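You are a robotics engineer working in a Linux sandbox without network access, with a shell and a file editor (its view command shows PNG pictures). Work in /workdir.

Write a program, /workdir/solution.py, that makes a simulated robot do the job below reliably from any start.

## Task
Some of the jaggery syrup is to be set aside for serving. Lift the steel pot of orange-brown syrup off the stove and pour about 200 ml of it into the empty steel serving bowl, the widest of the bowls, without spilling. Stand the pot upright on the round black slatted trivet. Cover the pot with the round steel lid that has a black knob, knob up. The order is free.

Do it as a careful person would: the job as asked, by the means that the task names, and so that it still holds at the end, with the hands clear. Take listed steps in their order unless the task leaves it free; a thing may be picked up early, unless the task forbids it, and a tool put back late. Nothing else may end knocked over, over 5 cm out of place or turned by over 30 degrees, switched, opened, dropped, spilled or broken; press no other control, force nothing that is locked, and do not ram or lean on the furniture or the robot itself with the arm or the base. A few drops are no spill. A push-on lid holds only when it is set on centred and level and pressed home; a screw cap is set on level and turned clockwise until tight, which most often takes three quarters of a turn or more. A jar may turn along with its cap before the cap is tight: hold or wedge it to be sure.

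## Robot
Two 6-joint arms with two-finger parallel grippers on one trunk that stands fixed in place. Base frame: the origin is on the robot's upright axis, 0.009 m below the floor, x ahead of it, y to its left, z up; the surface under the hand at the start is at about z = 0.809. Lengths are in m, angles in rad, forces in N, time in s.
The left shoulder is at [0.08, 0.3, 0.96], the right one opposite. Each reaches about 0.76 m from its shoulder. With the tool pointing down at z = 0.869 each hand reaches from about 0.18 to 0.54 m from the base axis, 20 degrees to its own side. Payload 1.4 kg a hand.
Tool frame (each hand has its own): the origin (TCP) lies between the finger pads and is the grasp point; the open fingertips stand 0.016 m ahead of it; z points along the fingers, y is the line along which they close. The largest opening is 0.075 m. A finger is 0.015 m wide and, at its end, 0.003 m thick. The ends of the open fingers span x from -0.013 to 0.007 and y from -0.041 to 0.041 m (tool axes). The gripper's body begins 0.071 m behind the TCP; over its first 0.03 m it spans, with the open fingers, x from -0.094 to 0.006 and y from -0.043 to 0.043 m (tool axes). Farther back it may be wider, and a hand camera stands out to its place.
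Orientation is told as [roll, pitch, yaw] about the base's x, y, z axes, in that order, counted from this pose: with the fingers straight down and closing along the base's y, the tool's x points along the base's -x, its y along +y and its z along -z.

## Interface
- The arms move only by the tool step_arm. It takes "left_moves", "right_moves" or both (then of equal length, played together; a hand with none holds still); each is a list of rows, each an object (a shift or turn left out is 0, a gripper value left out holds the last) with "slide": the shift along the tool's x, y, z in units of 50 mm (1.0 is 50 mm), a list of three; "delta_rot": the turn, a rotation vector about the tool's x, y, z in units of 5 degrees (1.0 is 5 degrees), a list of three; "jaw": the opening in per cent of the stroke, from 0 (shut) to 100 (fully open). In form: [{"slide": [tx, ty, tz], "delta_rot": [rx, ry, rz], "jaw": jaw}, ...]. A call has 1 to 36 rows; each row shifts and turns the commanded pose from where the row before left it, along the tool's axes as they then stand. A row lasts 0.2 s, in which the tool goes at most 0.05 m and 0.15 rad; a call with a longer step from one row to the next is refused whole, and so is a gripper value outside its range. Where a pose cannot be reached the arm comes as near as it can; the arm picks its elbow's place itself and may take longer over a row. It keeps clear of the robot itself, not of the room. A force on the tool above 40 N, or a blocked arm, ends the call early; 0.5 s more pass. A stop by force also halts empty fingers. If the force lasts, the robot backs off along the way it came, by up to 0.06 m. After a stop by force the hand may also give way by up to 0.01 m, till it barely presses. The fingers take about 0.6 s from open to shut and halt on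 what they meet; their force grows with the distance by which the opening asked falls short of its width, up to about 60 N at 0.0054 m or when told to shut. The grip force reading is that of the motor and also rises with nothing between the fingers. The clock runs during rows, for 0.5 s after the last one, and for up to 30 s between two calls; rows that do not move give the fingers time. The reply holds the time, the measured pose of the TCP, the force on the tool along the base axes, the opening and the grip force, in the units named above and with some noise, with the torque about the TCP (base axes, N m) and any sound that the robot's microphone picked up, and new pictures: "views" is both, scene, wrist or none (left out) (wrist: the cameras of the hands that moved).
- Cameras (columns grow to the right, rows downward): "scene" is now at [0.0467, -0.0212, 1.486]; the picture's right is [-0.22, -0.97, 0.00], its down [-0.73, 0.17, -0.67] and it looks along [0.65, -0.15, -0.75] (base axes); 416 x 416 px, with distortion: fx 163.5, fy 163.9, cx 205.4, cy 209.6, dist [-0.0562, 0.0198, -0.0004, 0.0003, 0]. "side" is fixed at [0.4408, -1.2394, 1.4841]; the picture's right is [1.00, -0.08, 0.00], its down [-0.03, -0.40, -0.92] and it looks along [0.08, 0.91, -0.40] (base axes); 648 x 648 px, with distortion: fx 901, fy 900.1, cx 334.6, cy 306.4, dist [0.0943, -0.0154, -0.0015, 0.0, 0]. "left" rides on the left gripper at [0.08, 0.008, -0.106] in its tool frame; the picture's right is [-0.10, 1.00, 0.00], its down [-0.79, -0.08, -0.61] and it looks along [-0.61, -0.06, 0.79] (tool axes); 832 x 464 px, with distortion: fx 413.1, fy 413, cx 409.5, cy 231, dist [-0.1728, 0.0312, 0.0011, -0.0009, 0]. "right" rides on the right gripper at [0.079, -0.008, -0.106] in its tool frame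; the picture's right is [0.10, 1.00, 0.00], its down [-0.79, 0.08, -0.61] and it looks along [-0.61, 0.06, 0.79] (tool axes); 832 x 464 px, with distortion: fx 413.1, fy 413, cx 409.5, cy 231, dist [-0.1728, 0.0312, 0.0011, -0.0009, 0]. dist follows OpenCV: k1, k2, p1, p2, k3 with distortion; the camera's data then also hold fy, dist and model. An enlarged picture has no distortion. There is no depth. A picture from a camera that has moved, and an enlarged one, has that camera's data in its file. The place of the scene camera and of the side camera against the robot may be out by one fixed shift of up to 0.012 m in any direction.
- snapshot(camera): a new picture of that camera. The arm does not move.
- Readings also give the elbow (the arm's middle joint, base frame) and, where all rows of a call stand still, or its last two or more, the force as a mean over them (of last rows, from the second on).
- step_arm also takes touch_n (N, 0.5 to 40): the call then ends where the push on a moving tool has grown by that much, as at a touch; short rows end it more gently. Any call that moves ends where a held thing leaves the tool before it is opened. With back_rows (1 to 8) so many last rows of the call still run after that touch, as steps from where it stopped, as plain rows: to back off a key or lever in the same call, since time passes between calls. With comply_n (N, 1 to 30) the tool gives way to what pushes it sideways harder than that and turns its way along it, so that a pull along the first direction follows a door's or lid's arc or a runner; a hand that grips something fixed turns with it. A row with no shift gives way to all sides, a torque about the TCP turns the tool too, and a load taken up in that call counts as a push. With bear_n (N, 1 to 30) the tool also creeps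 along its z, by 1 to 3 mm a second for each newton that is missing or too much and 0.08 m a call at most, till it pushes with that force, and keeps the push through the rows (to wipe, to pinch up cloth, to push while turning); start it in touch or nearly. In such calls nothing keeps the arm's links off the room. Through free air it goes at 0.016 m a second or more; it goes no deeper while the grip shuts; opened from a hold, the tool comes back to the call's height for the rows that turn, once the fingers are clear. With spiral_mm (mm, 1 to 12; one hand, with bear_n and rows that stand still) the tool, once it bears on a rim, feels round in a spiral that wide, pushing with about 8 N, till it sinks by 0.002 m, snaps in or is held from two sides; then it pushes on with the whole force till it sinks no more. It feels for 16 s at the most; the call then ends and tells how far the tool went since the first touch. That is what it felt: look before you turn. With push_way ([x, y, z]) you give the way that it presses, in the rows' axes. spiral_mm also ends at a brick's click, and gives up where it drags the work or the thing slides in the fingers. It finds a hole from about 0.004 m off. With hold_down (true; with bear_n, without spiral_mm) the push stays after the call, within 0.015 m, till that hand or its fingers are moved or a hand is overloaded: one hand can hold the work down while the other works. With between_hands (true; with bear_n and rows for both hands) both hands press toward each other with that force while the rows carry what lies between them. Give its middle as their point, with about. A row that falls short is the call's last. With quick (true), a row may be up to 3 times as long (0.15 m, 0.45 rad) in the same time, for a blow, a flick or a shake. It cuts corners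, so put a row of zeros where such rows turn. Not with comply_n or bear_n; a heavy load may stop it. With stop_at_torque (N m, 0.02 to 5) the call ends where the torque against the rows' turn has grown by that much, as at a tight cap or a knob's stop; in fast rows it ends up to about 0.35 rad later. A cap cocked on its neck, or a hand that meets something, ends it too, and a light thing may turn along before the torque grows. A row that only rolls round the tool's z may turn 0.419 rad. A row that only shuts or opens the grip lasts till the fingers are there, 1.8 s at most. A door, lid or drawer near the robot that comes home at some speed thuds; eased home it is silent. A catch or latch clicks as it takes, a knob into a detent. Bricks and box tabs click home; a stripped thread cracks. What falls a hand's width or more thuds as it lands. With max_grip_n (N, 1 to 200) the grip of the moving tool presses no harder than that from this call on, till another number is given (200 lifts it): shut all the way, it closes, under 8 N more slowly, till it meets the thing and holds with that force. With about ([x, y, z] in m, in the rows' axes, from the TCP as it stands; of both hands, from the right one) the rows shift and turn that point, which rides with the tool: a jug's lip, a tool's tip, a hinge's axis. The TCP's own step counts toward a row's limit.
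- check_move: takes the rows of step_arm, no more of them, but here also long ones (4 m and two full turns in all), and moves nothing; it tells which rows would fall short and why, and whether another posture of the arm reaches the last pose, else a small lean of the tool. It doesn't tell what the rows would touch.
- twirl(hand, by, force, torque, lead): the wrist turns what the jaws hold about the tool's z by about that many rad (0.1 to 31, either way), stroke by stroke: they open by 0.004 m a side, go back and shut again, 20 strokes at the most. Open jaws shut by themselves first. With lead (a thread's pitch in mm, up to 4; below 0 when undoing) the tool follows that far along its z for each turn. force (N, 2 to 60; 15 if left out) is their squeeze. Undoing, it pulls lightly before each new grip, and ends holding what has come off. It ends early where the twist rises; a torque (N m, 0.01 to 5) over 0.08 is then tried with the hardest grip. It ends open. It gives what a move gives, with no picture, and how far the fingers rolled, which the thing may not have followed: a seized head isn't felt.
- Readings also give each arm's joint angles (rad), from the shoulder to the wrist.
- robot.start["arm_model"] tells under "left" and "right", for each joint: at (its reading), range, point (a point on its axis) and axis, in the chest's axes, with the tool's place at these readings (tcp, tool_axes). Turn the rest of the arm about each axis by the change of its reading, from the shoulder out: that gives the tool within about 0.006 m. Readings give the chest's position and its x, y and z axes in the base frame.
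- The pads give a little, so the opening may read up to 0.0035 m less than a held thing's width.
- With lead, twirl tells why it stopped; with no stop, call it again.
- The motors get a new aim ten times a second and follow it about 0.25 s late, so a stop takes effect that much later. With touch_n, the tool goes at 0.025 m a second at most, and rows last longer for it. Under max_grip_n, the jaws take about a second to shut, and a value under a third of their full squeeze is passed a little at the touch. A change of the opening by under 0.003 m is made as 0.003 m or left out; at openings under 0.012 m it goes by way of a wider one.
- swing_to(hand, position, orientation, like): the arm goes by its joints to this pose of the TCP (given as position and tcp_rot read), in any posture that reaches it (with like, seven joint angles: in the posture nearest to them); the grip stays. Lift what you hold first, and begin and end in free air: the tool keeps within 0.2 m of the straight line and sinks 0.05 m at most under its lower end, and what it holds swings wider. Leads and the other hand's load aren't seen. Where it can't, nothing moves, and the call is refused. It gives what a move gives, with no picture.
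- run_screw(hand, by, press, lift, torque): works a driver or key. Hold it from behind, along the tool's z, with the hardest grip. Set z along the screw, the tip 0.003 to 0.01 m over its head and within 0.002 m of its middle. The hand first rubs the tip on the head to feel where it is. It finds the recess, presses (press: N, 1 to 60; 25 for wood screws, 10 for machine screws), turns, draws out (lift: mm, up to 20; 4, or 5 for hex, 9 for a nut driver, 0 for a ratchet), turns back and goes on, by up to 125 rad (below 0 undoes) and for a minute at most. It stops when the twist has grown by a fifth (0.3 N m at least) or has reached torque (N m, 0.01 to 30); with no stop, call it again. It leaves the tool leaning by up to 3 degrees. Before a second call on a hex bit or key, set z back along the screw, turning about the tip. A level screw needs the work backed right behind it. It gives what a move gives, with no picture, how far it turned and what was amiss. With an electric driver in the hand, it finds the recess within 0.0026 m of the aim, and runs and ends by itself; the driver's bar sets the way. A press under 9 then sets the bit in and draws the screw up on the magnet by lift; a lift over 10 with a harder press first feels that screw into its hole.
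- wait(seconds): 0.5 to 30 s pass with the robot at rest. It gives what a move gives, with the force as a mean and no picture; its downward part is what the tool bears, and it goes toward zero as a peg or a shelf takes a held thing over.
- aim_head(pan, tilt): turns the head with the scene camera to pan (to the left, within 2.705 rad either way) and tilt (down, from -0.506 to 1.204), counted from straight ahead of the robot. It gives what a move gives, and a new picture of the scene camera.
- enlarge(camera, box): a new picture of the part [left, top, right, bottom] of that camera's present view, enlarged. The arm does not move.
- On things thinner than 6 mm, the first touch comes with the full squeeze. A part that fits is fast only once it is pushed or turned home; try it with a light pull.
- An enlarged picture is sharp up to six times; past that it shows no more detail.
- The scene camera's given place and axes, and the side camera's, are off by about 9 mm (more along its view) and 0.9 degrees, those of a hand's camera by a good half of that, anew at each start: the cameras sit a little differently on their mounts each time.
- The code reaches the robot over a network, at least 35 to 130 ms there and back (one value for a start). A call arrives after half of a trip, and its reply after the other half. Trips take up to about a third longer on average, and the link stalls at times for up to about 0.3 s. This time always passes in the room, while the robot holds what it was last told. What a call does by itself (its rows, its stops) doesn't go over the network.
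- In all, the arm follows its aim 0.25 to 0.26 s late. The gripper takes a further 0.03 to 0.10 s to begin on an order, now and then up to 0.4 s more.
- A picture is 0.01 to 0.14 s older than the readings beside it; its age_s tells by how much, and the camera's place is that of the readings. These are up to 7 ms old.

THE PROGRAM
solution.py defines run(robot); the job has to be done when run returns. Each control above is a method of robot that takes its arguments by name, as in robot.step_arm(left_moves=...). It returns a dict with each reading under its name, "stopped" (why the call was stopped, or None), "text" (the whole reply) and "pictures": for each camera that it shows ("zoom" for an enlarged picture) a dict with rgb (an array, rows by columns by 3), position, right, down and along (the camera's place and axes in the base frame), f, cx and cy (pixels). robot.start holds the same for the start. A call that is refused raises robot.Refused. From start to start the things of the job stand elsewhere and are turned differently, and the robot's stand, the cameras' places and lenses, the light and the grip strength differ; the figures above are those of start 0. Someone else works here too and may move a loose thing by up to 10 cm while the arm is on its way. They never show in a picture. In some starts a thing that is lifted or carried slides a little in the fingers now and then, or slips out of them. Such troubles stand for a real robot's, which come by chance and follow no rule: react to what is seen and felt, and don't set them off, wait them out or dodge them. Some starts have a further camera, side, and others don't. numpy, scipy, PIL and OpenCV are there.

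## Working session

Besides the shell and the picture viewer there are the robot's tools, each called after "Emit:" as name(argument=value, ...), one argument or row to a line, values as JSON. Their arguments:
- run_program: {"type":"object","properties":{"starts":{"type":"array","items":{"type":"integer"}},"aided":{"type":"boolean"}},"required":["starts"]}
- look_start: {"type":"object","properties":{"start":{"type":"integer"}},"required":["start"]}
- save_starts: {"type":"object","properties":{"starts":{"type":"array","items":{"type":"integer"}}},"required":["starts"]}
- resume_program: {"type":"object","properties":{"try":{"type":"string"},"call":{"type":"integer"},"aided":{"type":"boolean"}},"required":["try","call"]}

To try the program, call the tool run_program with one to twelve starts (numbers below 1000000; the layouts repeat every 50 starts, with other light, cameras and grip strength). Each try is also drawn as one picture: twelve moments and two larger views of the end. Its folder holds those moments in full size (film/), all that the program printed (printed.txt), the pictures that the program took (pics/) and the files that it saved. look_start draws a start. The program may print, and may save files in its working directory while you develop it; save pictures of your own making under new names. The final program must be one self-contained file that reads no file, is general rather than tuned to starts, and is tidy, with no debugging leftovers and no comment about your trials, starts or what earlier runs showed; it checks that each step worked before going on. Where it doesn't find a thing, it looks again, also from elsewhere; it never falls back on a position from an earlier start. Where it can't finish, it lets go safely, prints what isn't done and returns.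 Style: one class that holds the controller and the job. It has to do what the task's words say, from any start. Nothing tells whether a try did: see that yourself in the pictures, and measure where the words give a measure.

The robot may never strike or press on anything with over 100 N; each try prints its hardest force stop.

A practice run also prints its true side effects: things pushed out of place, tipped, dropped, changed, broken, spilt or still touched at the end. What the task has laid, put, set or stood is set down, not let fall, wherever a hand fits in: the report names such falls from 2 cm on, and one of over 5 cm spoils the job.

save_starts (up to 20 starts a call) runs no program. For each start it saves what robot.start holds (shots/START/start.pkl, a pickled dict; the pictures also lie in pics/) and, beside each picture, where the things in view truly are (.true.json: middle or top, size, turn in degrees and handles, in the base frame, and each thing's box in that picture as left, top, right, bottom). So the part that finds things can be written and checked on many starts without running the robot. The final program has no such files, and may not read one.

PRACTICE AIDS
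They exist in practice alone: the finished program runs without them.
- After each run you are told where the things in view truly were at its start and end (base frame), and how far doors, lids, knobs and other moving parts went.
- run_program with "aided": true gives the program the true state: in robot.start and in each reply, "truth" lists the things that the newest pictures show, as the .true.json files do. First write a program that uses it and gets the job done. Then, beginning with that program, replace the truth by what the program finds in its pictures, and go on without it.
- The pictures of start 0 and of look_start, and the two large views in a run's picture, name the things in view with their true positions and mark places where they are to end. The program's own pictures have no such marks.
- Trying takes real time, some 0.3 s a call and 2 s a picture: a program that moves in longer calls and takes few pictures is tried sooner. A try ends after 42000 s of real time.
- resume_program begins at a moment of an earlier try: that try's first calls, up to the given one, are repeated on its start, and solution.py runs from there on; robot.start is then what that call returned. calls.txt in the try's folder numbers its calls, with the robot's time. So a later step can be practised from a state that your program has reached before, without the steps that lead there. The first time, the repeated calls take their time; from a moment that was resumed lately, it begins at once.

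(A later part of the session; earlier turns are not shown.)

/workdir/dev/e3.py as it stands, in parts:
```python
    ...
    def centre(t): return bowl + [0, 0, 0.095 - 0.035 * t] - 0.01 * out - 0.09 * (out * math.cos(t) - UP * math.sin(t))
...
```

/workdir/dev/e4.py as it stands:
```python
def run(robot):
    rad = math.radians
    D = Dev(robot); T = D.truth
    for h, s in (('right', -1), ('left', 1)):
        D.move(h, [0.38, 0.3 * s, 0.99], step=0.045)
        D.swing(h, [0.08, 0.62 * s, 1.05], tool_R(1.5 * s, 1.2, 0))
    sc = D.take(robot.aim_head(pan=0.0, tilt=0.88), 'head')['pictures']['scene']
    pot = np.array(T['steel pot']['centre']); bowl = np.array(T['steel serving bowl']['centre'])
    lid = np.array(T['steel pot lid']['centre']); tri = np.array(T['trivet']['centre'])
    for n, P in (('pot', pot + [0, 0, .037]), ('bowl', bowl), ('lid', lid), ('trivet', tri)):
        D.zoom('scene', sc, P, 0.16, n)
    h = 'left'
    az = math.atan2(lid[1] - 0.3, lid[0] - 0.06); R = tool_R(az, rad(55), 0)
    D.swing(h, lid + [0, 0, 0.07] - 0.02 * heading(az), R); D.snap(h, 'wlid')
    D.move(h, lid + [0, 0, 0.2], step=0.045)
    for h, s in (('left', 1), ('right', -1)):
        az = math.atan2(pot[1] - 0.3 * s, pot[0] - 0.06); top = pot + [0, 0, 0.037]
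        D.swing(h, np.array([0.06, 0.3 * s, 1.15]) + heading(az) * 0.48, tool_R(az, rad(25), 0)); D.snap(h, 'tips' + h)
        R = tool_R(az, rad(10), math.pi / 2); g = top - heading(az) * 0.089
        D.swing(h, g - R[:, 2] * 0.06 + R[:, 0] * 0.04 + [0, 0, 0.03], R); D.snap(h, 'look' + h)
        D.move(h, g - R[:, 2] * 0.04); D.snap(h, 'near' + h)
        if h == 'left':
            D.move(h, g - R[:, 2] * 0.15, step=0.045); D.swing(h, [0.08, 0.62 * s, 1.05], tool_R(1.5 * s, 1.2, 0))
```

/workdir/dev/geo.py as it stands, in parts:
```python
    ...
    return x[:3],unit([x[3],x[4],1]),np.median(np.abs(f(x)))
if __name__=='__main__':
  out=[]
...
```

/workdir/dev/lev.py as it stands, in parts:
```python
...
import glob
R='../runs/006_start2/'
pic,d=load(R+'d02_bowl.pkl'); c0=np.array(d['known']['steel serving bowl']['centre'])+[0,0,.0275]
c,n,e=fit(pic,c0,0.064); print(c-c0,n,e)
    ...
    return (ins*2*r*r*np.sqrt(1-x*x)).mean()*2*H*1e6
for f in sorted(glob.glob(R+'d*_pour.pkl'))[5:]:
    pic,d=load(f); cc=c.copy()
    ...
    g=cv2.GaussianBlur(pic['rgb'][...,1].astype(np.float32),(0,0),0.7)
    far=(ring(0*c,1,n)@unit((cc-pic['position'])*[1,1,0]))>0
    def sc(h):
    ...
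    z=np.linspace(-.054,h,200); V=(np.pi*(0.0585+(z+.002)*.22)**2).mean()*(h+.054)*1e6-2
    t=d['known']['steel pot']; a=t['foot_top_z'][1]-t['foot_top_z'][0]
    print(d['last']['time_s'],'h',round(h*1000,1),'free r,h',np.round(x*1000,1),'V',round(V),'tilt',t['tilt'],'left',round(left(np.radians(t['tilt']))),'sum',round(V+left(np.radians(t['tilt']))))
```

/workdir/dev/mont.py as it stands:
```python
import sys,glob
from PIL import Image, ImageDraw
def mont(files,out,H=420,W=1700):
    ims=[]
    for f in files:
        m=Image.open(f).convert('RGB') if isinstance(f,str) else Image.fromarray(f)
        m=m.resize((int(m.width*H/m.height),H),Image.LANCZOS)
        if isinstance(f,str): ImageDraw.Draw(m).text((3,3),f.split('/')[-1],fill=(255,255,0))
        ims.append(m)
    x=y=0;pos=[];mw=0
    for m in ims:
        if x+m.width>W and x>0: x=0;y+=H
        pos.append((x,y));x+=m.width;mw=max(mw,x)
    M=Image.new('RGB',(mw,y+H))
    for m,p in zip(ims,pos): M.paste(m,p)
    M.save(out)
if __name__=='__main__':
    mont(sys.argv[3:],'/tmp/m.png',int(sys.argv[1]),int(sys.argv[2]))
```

View /tmp/m.png

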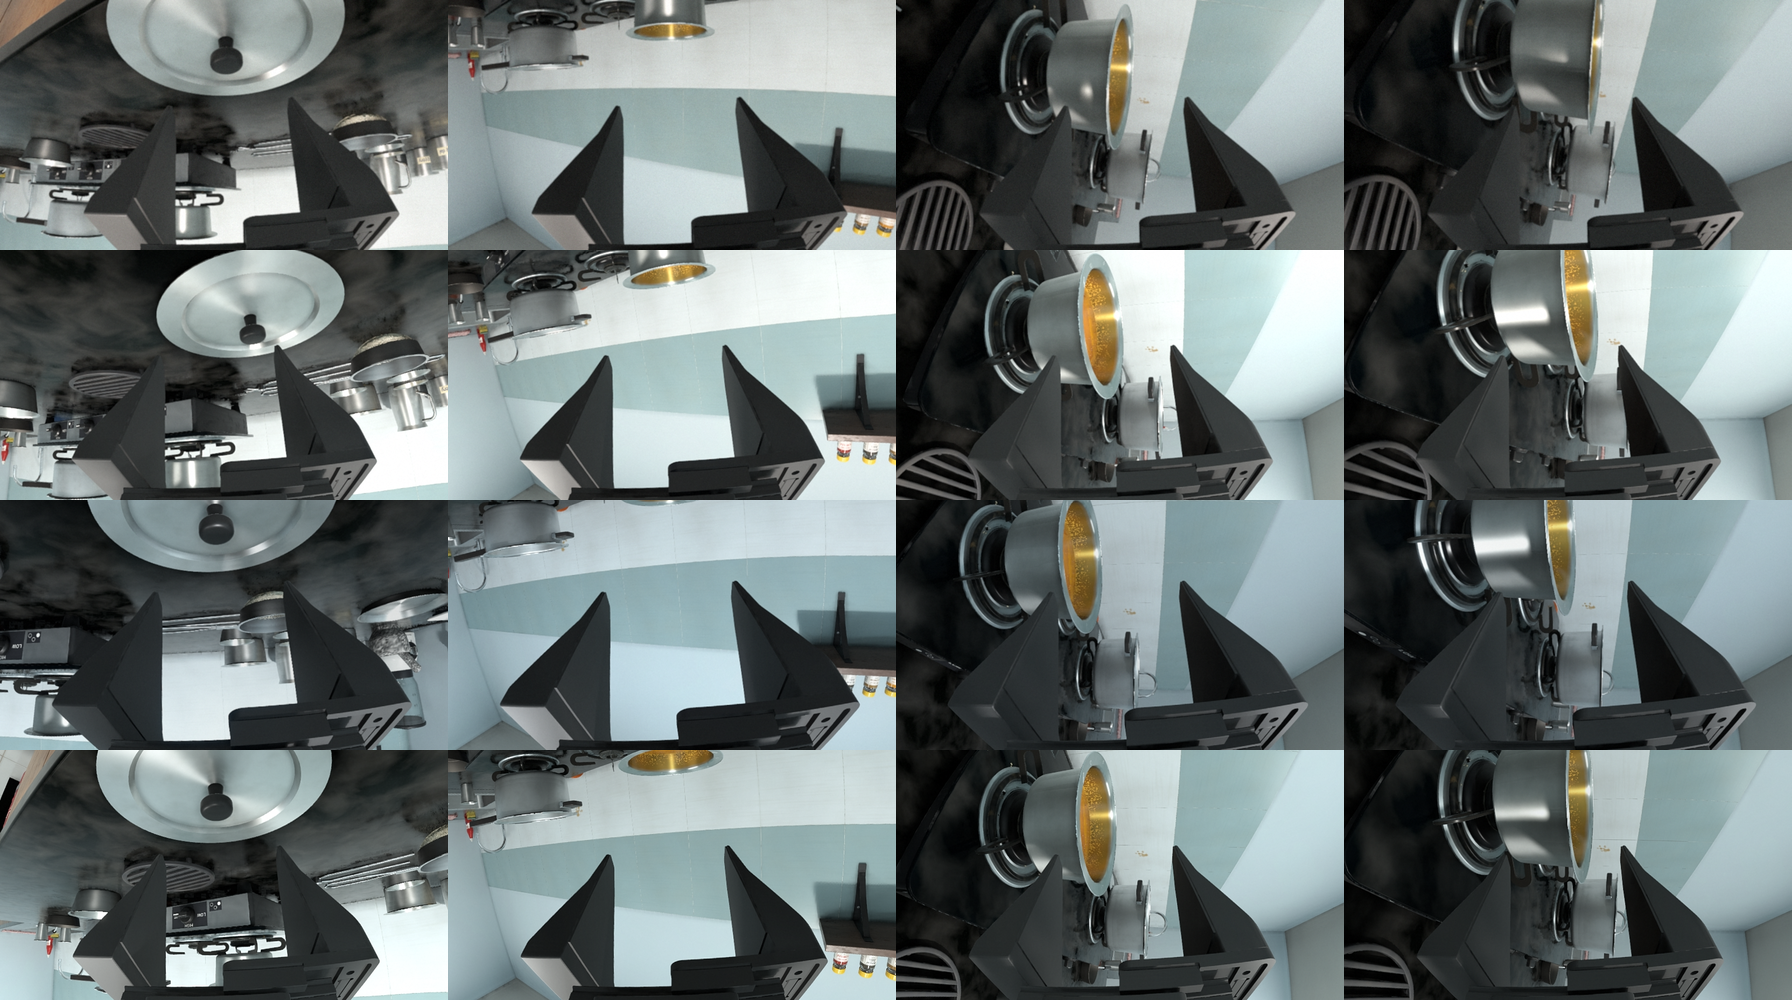

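```bash
cd /workdir/dev; cat > p1.py <<'E'
"""Pour 200 ml of syrup into the serving bowl, stand the pot on the trivet and cover it.

Every thing of the job has a round rim of known size, so one picture gives its place and
tilt. A hand's camera guides each grasp. The head camera watches what is carried together
with its goal, and reads the amount poured from the level in the bowl. The soft joints are
led with a model of load and friction that is learnt from the readings on the way.
"""
import math
from types import SimpleNamespace

import cv2
import numpy as np
from scipy import ndimage
from scipy.spatial.transform import Rotation

UP = np.array([0.0, 0.0, 1.0])
DEG = math.pi / 180

# Things: circles as (radius, height over the rim), the rim first; the rim's height over the foot.
CIRCLES = {
    "pot": ((0.0902, 0.0), (0.0735, -0.004)),
    "bowl": ((0.0637, 0.0),),
    "trivet": ((0.0763, 0.0), (0.0705, 0.0)),
    "lid": ((0.0920, 0.0),),
}
HEIGHT = {"pot": 0.074, "bowl": 0.0545, "trivet": 0.015, "lid": 0.005}
BOWL_DEPTH, BOWL_FLOOR_RADIUS, BOWL_FLARE = 0.0538, 0.0470, 0.225
KNOB_HEIGHT = 0.016
WANTED_ML = 200.0
SYRUP_N_PER_ML = 0.012

# Arms: link lengths, joint stiffness (N m / rad) and a first guess of joint friction (N m).
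SIDE = {"left": -1, "right": 1}
SHOULDER_OFFSET, UPPER_ARM, FOREARM, WRIST = 0.02, 0.264, 0.2523, 0.0739
ELBOW_ZERO = 1.811
WRIST_TO_TCP = np.array([0.0437, 0.0, 0.1666])
STIFFNESS = np.array([80.0, 80.0, 80.0, 10.0, 10.0, 10.0])
FRICTION = np.array([0.35, 0.55, 0.45, 0.10, 0.06, 0.05])
LOAD_FRICTION = np.array([0.0, 0.12, 0.12, 0.03, 0.03, 0.03])
FINGERS_DOWN = np.diag([-1.0, 1.0, -1.0])
FINGERTIPS = np.array([[0.0, -0.039, 0.013], [0.0, 0.039, 0.013]])


def unit(v):
    return v / np.linalg.norm(v, axis=-1, keepdims=True)


def turn(rotvec):
    return Rotation.from_rotvec(rotvec).as_matrix()


def turn_of(matrix):
    return Rotation.from_matrix(matrix).as_rotvec()


def turn_onto(a, b):
    """The shortest rotation that takes the direction a to b."""
    axis = np.cross(a, b)
    sine = np.linalg.norm(axis)
    return turn(axis * math.atan2(sine, a @ b) / max(sine, 1e-9))


def heading(angle):
    return np.array([math.cos(angle), math.sin(angle), 0.0])


def bearing(v):
    return math.atan2(v[1], v[0])


def apart(a, b):
    """Distance of two places, seen from above."""
    return math.hypot(a[0] - b[0], a[1] - b[1])


def lean(normal):
    return math.acos(min(1.0, normal[2]))


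def project(pic, points):
    """Pixels (column, row) of points of the base frame; far outside for those out of view."""
    d = points - pic["position"]
    depth = np.maximum(d @ pic["along"], 1e-3)
    x, y = d @ pic["right"] / depth, d @ pic["down"] / depth
    if pic.get("dist") is not None:
        k1, k2, p1, p2, k3 = pic["dist"]
        r2 = np.minimum(x * x + y * y, 4.0)
        gain = 1 + r2 * (k1 + r2 * (k2 + r2 * k3))
        x, y = (x * gain + 2 * p1 * x * y + p2 * (r2 + 2 * x * x),
                y * gain + 2 * p2 * x * y + p1 * (r2 + 2 * y * y))
    return np.stack([pic["cx"] + pic["f"] * x, pic["cy"] + pic.get("fy", pic["f"]) * y], -1)


def sample(image, pixels):
    """Values of an image at a grid of pixels, zero outside it."""
    pixels = np.clip(pixels, -9, 9999).astype(np.float32)
    return cv2.remap(image, pixels[..., 0], pixels[..., 1], cv2.INTER_LINEAR)


def blurred(pic, sigma):
    return cv2.GaussianBlur(pic["rgb"].astype(np.float32), (0, 0), sigma)


def circle(radius, normal=UP, height=0.0, count=120):
    angles = np.linspace(0, 2 * math.pi, count, endpoint=False)[:, None]
    u = unit(np.cross([0.0, 1.0, 0.0], normal))
    return radius * (np.cos(angles) * u + np.sin(angles) * np.cross(normal, u)) + height * normal


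def outline(pic, points):
    """Pixels of closed curves, and their outward directions when seen from above."""
    pixels = project(pic, points)
    along = np.roll(pixels, -1, -2) - np.roll(pixels, 1, -2) + 1e-9
    return pixels, unit(np.stack([-along[..., 1], along[..., 0]], -1))


def circle_scores(pic, name, centres, normal, sigma):
    """How well the picture's edges run along a thing's circles, for many possible centres."""
    gy, gx = np.gradient(np.sqrt(blurred(pic, sigma) + 4), axis=(0, 1))
    xx, xy, yy = (gx * gx).mean(2), (gx * gy).mean(2), (gy * gy).mean(2)
    field = np.dstack([xx - yy, 2 * xy]) / (xx + yy + (0.35 / sigma) ** 2)[..., None] ** 0.85
    total = 0.0
    for radius, height in CIRCLES[name]:
        pixels, out = outline(pic, centres[:, None] + circle(radius, normal, height, 40))
        edge = sample(field, pixels)
        total = total + (edge[..., 0] * (out[..., 0] ** 2 - out[..., 1] ** 2)
                         + edge[..., 1] * 2 * out[..., 0] * out[..., 1]).mean(1)
    return total


def best_places(centres, scores, spacing, count):
    scores, found = scores.copy(), []
    while len(found) < count and np.isfinite(scores.max()):
        found.append(centres[scores.argmax()])
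        scores[np.linalg.norm(centres - found[-1], axis=1) < spacing] = -np.inf
    return found


def nearest_edges(image, pixels, out, reach, falling):
    """For each point of an outline, the offset of a clear edge near it, and whether there is one."""
    offsets = np.arange(-reach - 1, reach + 1.01, 0.25)
    line = pixels[:, None] + out[:, None] * offsets[:, None]
    step = sample(image, line - 0.5 * out[:, None]) - sample(image, line + 0.5 * out[:, None])
    strength = np.maximum(step.mean(2), 0) if falling else np.sqrt((step ** 2).mean(2))
    strength = ndimage.gaussian_filter1d(strength, 1.5, axis=1)
    peak = (strength >= ndimage.maximum_filter1d(strength, 7, axis=1)) & (np.abs(offsets) <= reach)
    merit = (peak & (strength > 3)) * np.sqrt(strength) / (1 + (offsets / reach) ** 2)
    inside = ((line > 1) & (line < np.array(image.shape[1::-1]) - 2)).all((1, 2))
    return offsets[merit.argmax(1)], inside & (merit.max(1) > 0)


def refine_rim(pic, image, name, start, prior, spread, reach):
    """Fits centre and tilt (five numbers) to the edges; gives them and the share of the rim seen."""
    def rim(x):
        return x[:3] + circle(CIRCLES[name][0][0], unit(np.array([x[3], x[4], 1.0])))

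    x = start.copy()
    for window in np.geomspace(reach, 1.5, 7):
        pixels, out = outline(pic, rim(x))
        offset, found = nearest_edges(image, pixels, out, window, name == "trivet")
        slopes = np.stack([((project(pic, rim(x + 1e-5 * e)) - pixels) * out).sum(1) / 1e-5
                           for e in np.eye(5)], 1)
        step = np.zeros(5)
        for scale in (0.6, 0.4, 0.25, 0.2):
            weight = found / (1 + ((offset - slopes @ step) / (scale * window + 0.2)) ** 2) ** 2
            step = np.linalg.solve(slopes.T * weight @ slopes + np.diag(spread ** -2),
                                   slopes.T @ (weight * offset) + (prior - x) / spread ** 2)
        x += step
    return x, float((found * np.exp(-((offset - slopes @ step) / 0.7) ** 4)).mean())


def fit_rim(pic, name, centre, normal=UP, span=0.02, rise=0.02, tilt=0.05):
    """The rim of a thing within span of a guess; rise and tilt tell how unsure height and tilt are."""
    ray = centre - pic["position"]
    metres_per_pixel = (ray @ pic["along"]) / pic["f"]
    step = max(0.0022, span / 16, metres_per_pixel)
    ray = unit(ray)
    across = unit(np.cross(ray, UP))
    grid = step * np.arange(-math.ceil(span / step), math.ceil(span / step) + 1)
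    depths = np.linspace(-rise, rise, 2 * int(rise / 0.014) + 3)[1:-1]
    shifts = np.stack(np.meshgrid(grid, grid, depths), -1).reshape(-1, 3)
    third = np.cross(UP if rise < 0.005 else ray, across)
    centres = centre + shifts @ np.array([across, third, ray])
    sigma = max(0.8, 0.8 * step / metres_per_pixel)
    scores = circle_scores(pic, name, centres, normal, sigma)
    prior = np.r_[centre, normal[:2] / normal[2]]
    spread = np.array([span, span, rise, tilt, tilt]) / 2
    image = blurred(pic, 0.7)
    x, seen = max((refine_rim(pic, image, name, np.r_[place, prior[3:]], prior, spread, reach * sigma + 1)
                   for place in best_places(centres, scores, 1.9 * step, 4) for reach in (1.2, 3.0)),
                  key=lambda fit: fit[1])
    return SimpleNamespace(centre=x[:3], normal=unit(np.array([x[3], x[4], 1.0])), seen=seen)


def likeness(pic, name, centres):
    """From 0 to 1, how far the colours inside rims at these centres suit the thing."""
    image = blurred(pic, 0.6)
    radius = CIRCLES[name][0][0]

    def colours(*radii, height=0.0):
        points = np.vstack([circle(r, UP, height, 16) for r in radii])
        return sample(image, project(pic, centres[:, None] + points))

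    inner = colours(0.3 * radius, 0.55 * radius, 0.75 * radius)
    if name == "pot":
        red, green, blue = np.moveaxis(inner, -1, 0)
        return np.clip(2 * ((red > 1.5 * blue + 8) & (red > 1.12 * green)).mean(1), 0, 1)
    light = inner.mean((1, 2))
    ground = np.percentile(colours(1.3 * radius).mean(2), 40, axis=1)
    if name == "trivet":
        return np.clip((120 - light) / 30, 0, 1) * np.clip((light - ground) / 6, 0, 1)
    steel = np.clip((light - ground - 25) / 40, 0, 1)
    if name == "lid":
        knob = colours(0.004, height=KNOB_HEIGHT).mean((1, 2))
        return steel * np.clip((0.85 - knob / (light + 1)) / 0.25, 0, 1)
    return steel


def candidates(pic, name, height, count=3):
    """The likeliest places of a thing whose rim lies at about this height."""
    xs = np.arange(0.2, 1.0 if name == "pot" else 0.76, 0.006)
    ys = np.arange(-0.62, 0.62, 0.006)
    centres = np.stack(np.meshgrid(xs, ys, [height]), -1).reshape(-1, 3)
    scores = circle_scores(pic, name, centres, UP, 0.8) * (0.1 + likeness(pic, name, centres))
    return best_places(centres, scores, 0.05, count)


def syrup_in(pic, bowl):
    """Millilitres in the bowl, from the line where the dark syrup meets the bright far wall."""
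    depths = np.arange(0.002, 0.048, 0.0002)
    spokes = circle(1.0, bowl.normal)
    spokes = spokes[spokes @ unit((bowl.centre - pic["position"]) * [1, 1, 0]) > 0.25]
    wall = (bowl.centre + (depths - BOWL_DEPTH)[:, None] * bowl.normal
            + spokes[:, None] * (BOWL_FLOOR_RADIUS + BOWL_FLARE * depths)[:, None])
    green = sample(blurred(pic, 0.6), project(pic, wall))[..., 1]
    above, below = green[:, 16:], green[:, :-16]
    edge = (below < 0.62 * above) * np.maximum(green[:, 10:-6] - green[:, 6:-10], 0) / (above + 20)
    best = ndimage.gaussian_filter1d(edge.sum(0), 1.0).argmax()
    if (edge[:, best] > 0.1).sum() < 9:
        return None
    depth = depths[best + 8]
    top = BOWL_FLOOR_RADIUS + BOWL_FLARE * depth
    return 1e6 * math.pi * depth * (top ** 2 + top * BOWL_FLOOR_RADIUS + BOWL_FLOOR_RADIUS ** 2) / 3 - 2
E
cat > t_vis.py <<'E'
from p1 import *
import pickle,glob,time
np.set_printoptions(precision=1,suppress=True,linewidth=200)
def load(f):
    d=pickle.load(open(glob.glob(f)[0],'rb')); return list(d['pictures'].values())[0], d
NM={'pot':'steel pot','bowl':'steel serving bowl','lid':'steel pot lid','trivet':'trivet'}
def true(d,n):
    t=d['known'][NM[n]]; return np.r_[t['centre'][:2],t['foot_top_z'][0]+HEIGHT[n]]
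if __name__=='__main__':
  RR=[]
  for s in (0,1,3,4,5,6,7,8):
    R=f'../runs/007_start{s}/d*_'; pic,d=load(R+'head.pkl'); line=f'{s} '; rr=[]
    for n in NM:
        t0=time.time(); cs=candidates(pic,n,0.8+HEIGHT[n]+(0.145 if n=='pot' else 0)); t1=time.time()
        c0=true(d,n); k=[apart(c,c0)<0.045 for c in cs].index(True)
        z,_=load(R+n+'.pkl'); f=fit_rim(z,n,cs[k],span=0.02,rise=0.04); t2=time.time()
        rr.append(1000*(np.linalg.norm(f.centre-z['position'])-np.linalg.norm(c0-z['position'])))
        line+=f'| {n} {k} {(f.centre-c0)*1000} {f.normal[:2]/DEG} {f.seen:.2f} {likeness(z,n,f.centre[None])[0]:.1f} '
    print(line,round(t1-t0,2),round(t2-t1,2)); RR.append(rr)
  RR=np.array(RR); print(RR.mean(0),(RR-RR.mean(1)[:,None]).std(0))
  R='../runs/006_start2/'; pic,d=load(R+'d02_bowl.pkl'); b=fit_rim(pic,'bowl',true(d,'bowl'),span=.03,rise=.04); print(syrup_in(pic,b))
  for f in sorted(glob.glob(R+'d*_pour.pkl')):
    pic,d=load(f); bb=fit_rim(pic,'bowl',b.centre,b.normal,0.01,1e-4,1e-4); print(round(bb.seen,2),syrup_in(pic,bb),end=' | ')
E
python3 t_vis.py
```

```text
0 | pot 0 [ 19.7 -15.5 -10.2] [-0.4 -0.1] 0.85 1.0 | bowl 0 [ 16.4  -8.7 -14.3] [-0.6 -0.1] 0.99 1.0 | lid 0 [ 28.4  -7.4 -10.5] [-0.5 -0.3] 1.00 1.0 | trivet 0 [ 22.6  -9.7 -12.7] [-0.2 -0.2] 0.92 1.0  0.2 0.08Traceback (most recent call last):
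  File "/workdir/dev/t_vis.py", line 15, in <module>
    c0=true(d,n); k=[apart(c,c0)<0.045 for c in cs].index(True)
                    ~~~~~~~~~~~~~~~~~~~~~~~~~~~~~~~~~~~~~^^^^^^
ValueError: True is not in list
```

```bash
cd /workdir/dev; sed -i 's/k=\[apart(c,c0)<0.045 for c in cs\].index(True)/k=int(np.argmin([apart(c,c0) for c in cs]))/' t_vis.py; python3 t_vis.py
```

```text
0 | pot 0 [ 19.7 -15.5 -10.2] [-0.4 -0.1] 0.85 1.0 | bowl 0 [ 16.4  -8.7 -14.3] [-0.6 -0.1] 0.99 1.0 | lid 0 [ 28.4  -7.4 -10.5] [-0.5 -0.3] 1.00 1.0 | trivet 0 [ 22.6  -9.7 -12.7] [-0.2 -0.2] 0.92 1.0  0.17 0.07
1 | pot 0 [ 75.9 -23.1 -21.1] [1.6 1. ] 0.47 1.0 | bowl 0 [11.9 -9.9 16.7] [-1.7  0.6] 0.99 1.0 | lid 0 [ 10.5 -12.4  13.1] [-1.8  0.4] 1.00 1.0 | trivet 0 [ 13.6 -10.2  16.5] [-1.5  0.4] 0.93 1.0  0.17 0.07
3 | pot 0 [11.1 15.4 -9.2] [-0.4 -0.4] 0.88 1.0 | bowl 0 [ 15.9  13.2 -12.3] [-0.3 -0.5] 0.99 1.0 | lid 0 [10.6 10.3 -8.4] [-0.4 -0.5] 1.00 1.0 | trivet 0 [ 14.7  11.6 -12.3] [ 0.2 -0.4] 0.99 0.7  0.18 0.07
4 | pot 0 [ 18.3  15.3 -16.7] [-0.3  0.3] 0.90 1.0 | bowl 0 [ 22.7  11.8 -18.7] [-0.3  0.2] 0.99 1.0 | lid 0 [ 17.7  10.6 -19.7] [-0.4  0.2] 1.00 1.0 | trivet 0 [ 21.8  10.  -20.8] [0.1 0.1] 0.97 0.0  0.17 0.07
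5 | pot 0 [ 11.1  -5.1 -16.5] [0.1 0.2] 0.88 1.0 | bowl 0 [  8.   -0.4 -15.5] [-0.   0.2] 0.98 1.0 | lid 0 [ 15.5  -1.6 -15.9] [0.  0.1] 1.00 1.0 | trivet 0 [ 13.6  -2.9 -17.4] [ 0.4 -0. ] 0.94 1.0  0.18 0.07
6 | pot 0 [ -5.5 -14.2  10.1] [-0.6  0.9] 0.89 1.0 | bowl 0 [ -1.4 -19.5  11. ] [-0.5  1. ] 0.99 1.0 | lid 0 [ -4.1 -22.7   5. ] [-0.6  0.9] 1.00 1.0 | trivet 0 [ -1.2 -20.7   6.3] [-0.2  0.9] 0.94 1.0  0.17 0.07
7 | pot 0 [14.9 -9.6  6.9] [-0.7 -0.2] 0.86 1.0 | bowl 0 [15.5 -6.1  2.1] [-0.8 -0.2] 0.98 1.0 | lid 0 [20.1 -5.9  3.8] [-0.7 -0.3] 1.00 1.0 | trivet 0 [19.4 -7.1  1.9] [-0.3 -0.3] 0.95 1.0  0.2 0.07
8 | pot 0 [-9.2  1.6 -8.5] [-0.3 -0. ] 0.87 1.0 | bowl 0 [ -8.3   3.7 -11. ] [-0.3 -0. ] 0.99 1.0 | lid 0 [-5.9  0.8 -8.2] [-0.3 -0.1] 1.00 1.0 | trivet 0 [ -6.1   1.4 -10.7] [ 0.2 -0.1] 0.93 1.0  0.19 0.07
[19.4 10.   8.8 12.5] [21.2  6.7  7.9  7.3]
None
0.64 None | 0.63 None | 0.63 None | 0.63 None | 0.64 None | 0.63 61.67891391314316 | 0.64 100.23512723764462 | 0.66 132.3532063289645 | 0.65 172.41958451439152 | 0.6 200.07083979120048 | 0.55 224.89240290607668 | 0.55 252.14433428338666 | 0.55 263.2373963378941 | 0.55 283.86259671639976 | 0.83 276.3192584657819 | 
```

```bash
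cd /workdir/dev; python3 - <<'E'
from t_vis import *
from mont import mont
ims=[]
for s,n in ((1,'pot'),(4,'trivet')):
    R=f'../runs/007_start{s}/d*_'; pic,d=load(R+'head.pkl'); z,_=load(R+n+'.pkl')
    cs=candidates(pic,n,0.8+HEIGHT[n]+(0.145 if n=='pot' else 0)); print([(c-true(d,n))*1000 for c in cs])
    im=z['rgb'].copy()
    for r,h in CIRCLES[n]:
      for p in project(z,cs[0]+circle(r,UP,h)): cv2.circle(im,tuple(np.round(p).astype(int).tolist()),1,(255,0,255),-1)
    ims.append(im); u=project(pic,cs[0]).astype(int); ims.append(pic['rgb'][u[1]-50:u[1]+50,u[0]-50:u[0]+50])
mont(ims,'/tmp/m.png',330,1900)
E
```

```text
[array([ 59., -17.,  -5.]), array([77., 37., -5.]), array([ 77., -65.,  -5.])]
[array([ 7., 11., 10.]), array([223., 239.,  10.]), array([229., 383.,  10.])]
```

View /tmp/m.png

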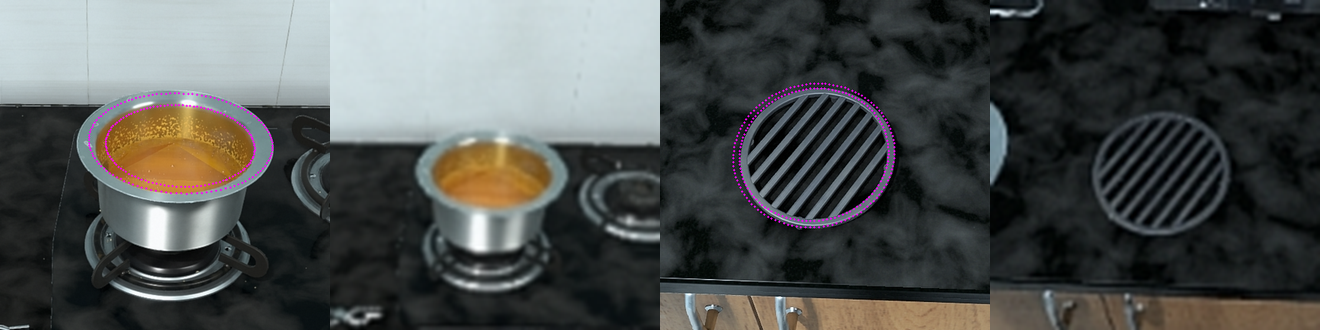

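```bash
cd /workdir/dev; python3 - <<'E'
s=open('p1.py').read()
s=s.replace('''    light = inner.mean((1, 2))
    ground = np.percentile(colours(1.3 * radius).mean(2), 40, axis=1)
    if name == "trivet":
        return np.clip((120 - light) / 30, 0, 1) * np.clip((light - ground) / 6, 0, 1)
''','''    light = inner.mean((1, 2))
    if name == "trivet":
        stripes = inner.mean(2).std(1) / (light + 5)
        return np.clip((130 - light) / 30, 0, 1) * np.clip(stripes / 0.25, 0, 1)
    ground = np.percentile(colours(1.3 * radius).mean(2), 40, axis=1)
''')
s=s.replace('''    xs = np.arange(0.2, 1.0 if name == "pot" else 0.76, 0.006)
    ys = np.arange(-0.62, 0.62, 0.006)
    centres = np.stack(np.meshgrid(xs, ys, [height]), -1).reshape(-1, 3)
    scores = circle_scores(pic, name, centres, UP, 0.8) * (0.1 + likeness(pic, name, centres))
    return best_places(centres, scores, 0.05, count)
''','''    xs = np.arange(0.2, 1.0 if name == "pot" else 0.76, 0.006)
    ys = np.arange(-0.62, 0.62, 0.006)
    layers = [np.stack(np.meshgrid(xs, ys, [z]), -1).reshape(-1, 3) for z in heights]
    scores = [circle_scores(pic, name, layer, UP, 0.8) * (0.1 + likeness(pic, name, layer))
              for layer in layers]
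    return best_places(np.vstack(layers), np.hstack(scores), 0.06, count)
''').replace('def candidates(pic, name, height, count=3)','def candidates(pic, name, heights, count=3)').replace('lies at about this height','lies at about one of these heights')
s+='''

def camera_offset(pic, pose):
    """The shift of a hand's camera (tool axes) that puts the open fingertips where they show
    against a bright wall, or None if they don't stand out."""
    position, rotation = pose
    grey = blurred(pic, 0.8).mean(2)
    rows, columns = np.indices(grey.shape)
    tips = position + FINGERTIPS @ rotation.T
    shown = []
    for tip, way in zip(project(pic, tips), project(pic, tips + 0.01 * rotation[:, 2])):
        near = np.hypot(columns - tip[0], rows - tip[1]) < 0.12 * pic["f"]
        dark, bright = np.percentile(grey[near], [1, 55])
        labels, _ = ndimage.label(near & (grey < (dark + bright) / 2))
        if dark > 0.6 * bright:
            return None
        finger = np.argwhere(labels == 1 + np.bincount(labels.ravel())[1:].argmax())[:, ::-1]
        ahead = finger @ unit(way - tip)
        shown.append(finger[ahead > np.sort(ahead)[-3:].mean() - 0.02 * pic["f"]].mean(0))
    shift = np.zeros(3)
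    for _ in range(4):
        pixels = project(pic, tips - rotation @ shift)
        slopes = np.stack([(project(pic, tips - rotation @ (shift + 1e-5 * e)) - pixels).ravel() / 1e-5
                           for e in np.eye(3)], 1)
        miss = (shown - pixels).ravel()
        shift += np.linalg.lstsq(slopes, miss, rcond=None)[0]
    return shift if np.abs(miss).max() < 5 and np.linalg.norm(shift) < 0.022 else None
'''
open('p1.py','w').write(s)
E
cat > t_w.py <<'E'
from t_vis import *
def pose(d,h): return np.array(d['last'][h+'_position']), Rotation.from_euler('xyz',d['last'][h+'_tcp_rot']).as_matrix()@FINGERS_DOWN
S={'left':[],'right':[]}
for s in (0,1,3,4,5,6,7,8):
  R=f'../runs/007_start{s}/d*_'
  for h in S:
    pic,d=load(R+f'tips{h}.pkl'); o=camera_offset(pic,pose(d,h)); S[h].append(o); line=f'{s} {h[0]} {o*1000}'
    g=None
    for tag,n in [('look'+h,'pot'),('near'+h,'pot')]+[('wlid','lid')]*(h=='left'):
        pic,d=load(R+tag+'.pkl'); pic['position']=pic['position']+pose(d,h)[1]@o; c0=true(d,n)
        f=fit_rim(pic,n,c0,span=0.04,rise=0.03,tilt=0.1) if tag[0]!='n' else fit_rim(pic,n,g.centre,g.normal,span=0.008,rise=0.008,tilt=0.02)
        g=f; line+=f'| {tag[:4]} {(f.centre-c0)*1000} {f.normal[:2]/DEG} {f.seen:.2f} '
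    print(line)
for h in S: print(np.mean(S[h],0)*1000,np.std(S[h],0)*1000)
E
python3 t_w.py
```

```text
0 l [-4.4 -5.6  0.5]| look [ -5.4 -29.7   5.1] [-1.1 -3.1] 0.45 | near [  2.7 -27.1  12. ] [-2.8 -2.9] 0.47 | wlid [ 6.3 -2.   6.3] [-1.6 -1.6] 0.69 
0 r [-3.4 -5.3  5.7]| look [-1.1 -7.1 11.7] [-1.6 -2.3] 0.73 | near [-1.1 -7.   9.7] [ 0.1 -2. ] 0.59 
1 l [-4.2  2.5 -2.6]| look [  1.3 -10.6   6.8] [0.1 0.6] 0.38 | near [ 4.  -7.1  4.9] [0.2 1.8] 0.27 | wlid [ 0.3 -2.2  6.5] [0.1 2. ] 0.89 
1 r [-11.3   6.    9.2]| look [-3.2 -6.4 13.6] [-1.2 -1.4] 0.67 | near [-3.5 -7.7 13.5] [-1.7 -1. ] 0.45 
3 l [-4.2  0.  -8.1]| look [  4.3  -2.2 -13.3] [ 1.5 -0.3] 0.74 | near [  5.8  -1.9 -12. ] [ 1.6 -0. ] 0.47 | wlid [ 1.   0.3 -2.8] [ 2.4 -0.9] 0.62 
3 r [  3.1   6.7 -13.5]| look [ -1.4  -3.5 -10.8] [ 2.9 -2.3] 0.71 | near [-0.5 -5.5 -7.2] [ 2.9 -2.2] 0.48 
4 l [-18.   -0.2   4.5]| look [  5.5  -2.2 -19.3] [ 2.4 -1.4] 0.66 | near [  6.8  -2.2 -16.7] [ 2.3 -1.4] 0.46 | wlid [-0.1 -0.2 -3.3] [2.9 0.3] 0.57 
4 r [-0.8  1.1 -3.8]| look [35.8  3.1  1.7] [-1.7  0.7] 0.54 | near [35.1  7.2  2.6] [-2.4  0.4] 0.36 
5 l [-6.6  4.1 -0.4]| look [ -1.5 -29.9   8.9] [-1.  -0.4] 0.54 | near [ -2.1 -29.7  17.1] [-2.5 -0. ] 0.58 | wlid [ 5.5 -4.1 10.7] [-1.7 -0.5] 0.69 
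5 r [-3.5  0.3 -1.5]| look [-2.9 -5.1 11.5] [-1.4 -0.7] 0.67 | near [-2.2 -4.1 12.5] [-1.4 -0.5] 0.48 
6 l [ 5.4  7.  -3.9]| look [-4.9 -7.8 -2.1] [1.5 2.2] 0.79 | near [-2.1 -6.4 -2.5] [1.4 2.5] 0.61 | wlid [ 1.8 -3.8  2. ] [0.9 2.2] 0.71 
6 r [-1.5  0.3  4.2]| look [-0.  -4.1 22.8] [-2.5  0.2] 0.56 | near [-2.1 -4.2 21.5] [-4.   0.8] 0.47 
7 l [-4.1  0.9 -2.6]| look [-2.2 -4.9  4.9] [-0.8  0.7] 0.77 | near [-3.2 -6.1  4.7] [-0.8  1. ] 0.54 | wlid [ 4.2 -4.2  5.7] [-0.4  0.2] 0.68 
7 r [-8.1 -4.8  4.2]| look [ 38.  -11.3   5. ] [ 0.  -1.2] 0.60 | near [ 37.9 -11.9  14.6] [-0.3 -3.4] 0.56 
8 l [-5.9  5.4 -3.3]| look [-2.8 -5.9 -8.8] [2.1 2.2] 0.78 | near [  0.8  -4.2 -11.9] [2.4 2.3] 0.57 | wlid [-1.3 -4.  -0.2] [3.4 2.8] 0.64 
8 r [ 2.9 -2.5  5.5]| look [ 16.3 -10.2  -0.9] [ 0.1 -2.4] 0.68 | near [ 16.4 -10.4   2.5] [ 2.1 -3.4] 0.57 
[-5.3  1.8 -2. ] [6.  3.7 3.4]
[-2.8  0.2  1.3] [4.7 4.2 6.8]
```

```bash
cd /workdir/dev; cat > t_w2.py <<'E'
from t_vis import *
from mont import mont
def pose(d,h): return np.array(d['last'][h+'_position']), Rotation.from_euler('xyz',d['last'][h+'_tcp_rot']).as_matrix()@FINGERS_DOWN
ims=[]
for s,h in ((0,'left'),(1,'left'),(4,'right'),(7,'right'),(8,'right'),(6,'left')):
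    R=f'../runs/007_start{s}/d*_'
    pic,d=load(R+f'tips{h}.pkl'); o=camera_offset(pic,pose(d,h))
    pic,d=load(R+'look'+h+'.pkl'); pic['position']=pic['position']+pose(d,h)[1]@o; c0=true(d,'pot')
    f=fit_rim(pic,'pot',c0,span=0.04,rise=0.03,tilt=0.1)
    im=cv2.resize(pic['rgb'],None,fx=2,fy=2)
    for r,hh in list(CIRCLES['pot'])+[(0.068,-0.07)]:
      for p in project(pic,f.centre+circle(r,f.normal,hh,60)): cv2.circle(im,tuple(np.round(p*2).astype(int).tolist()),2,(255,0,255),-1)
    ims.append(im[:620,440:960])
mont(ims,'/tmp/m.png',375,1900)
E
python3 t_w2.py
```

```text
(no output)
```

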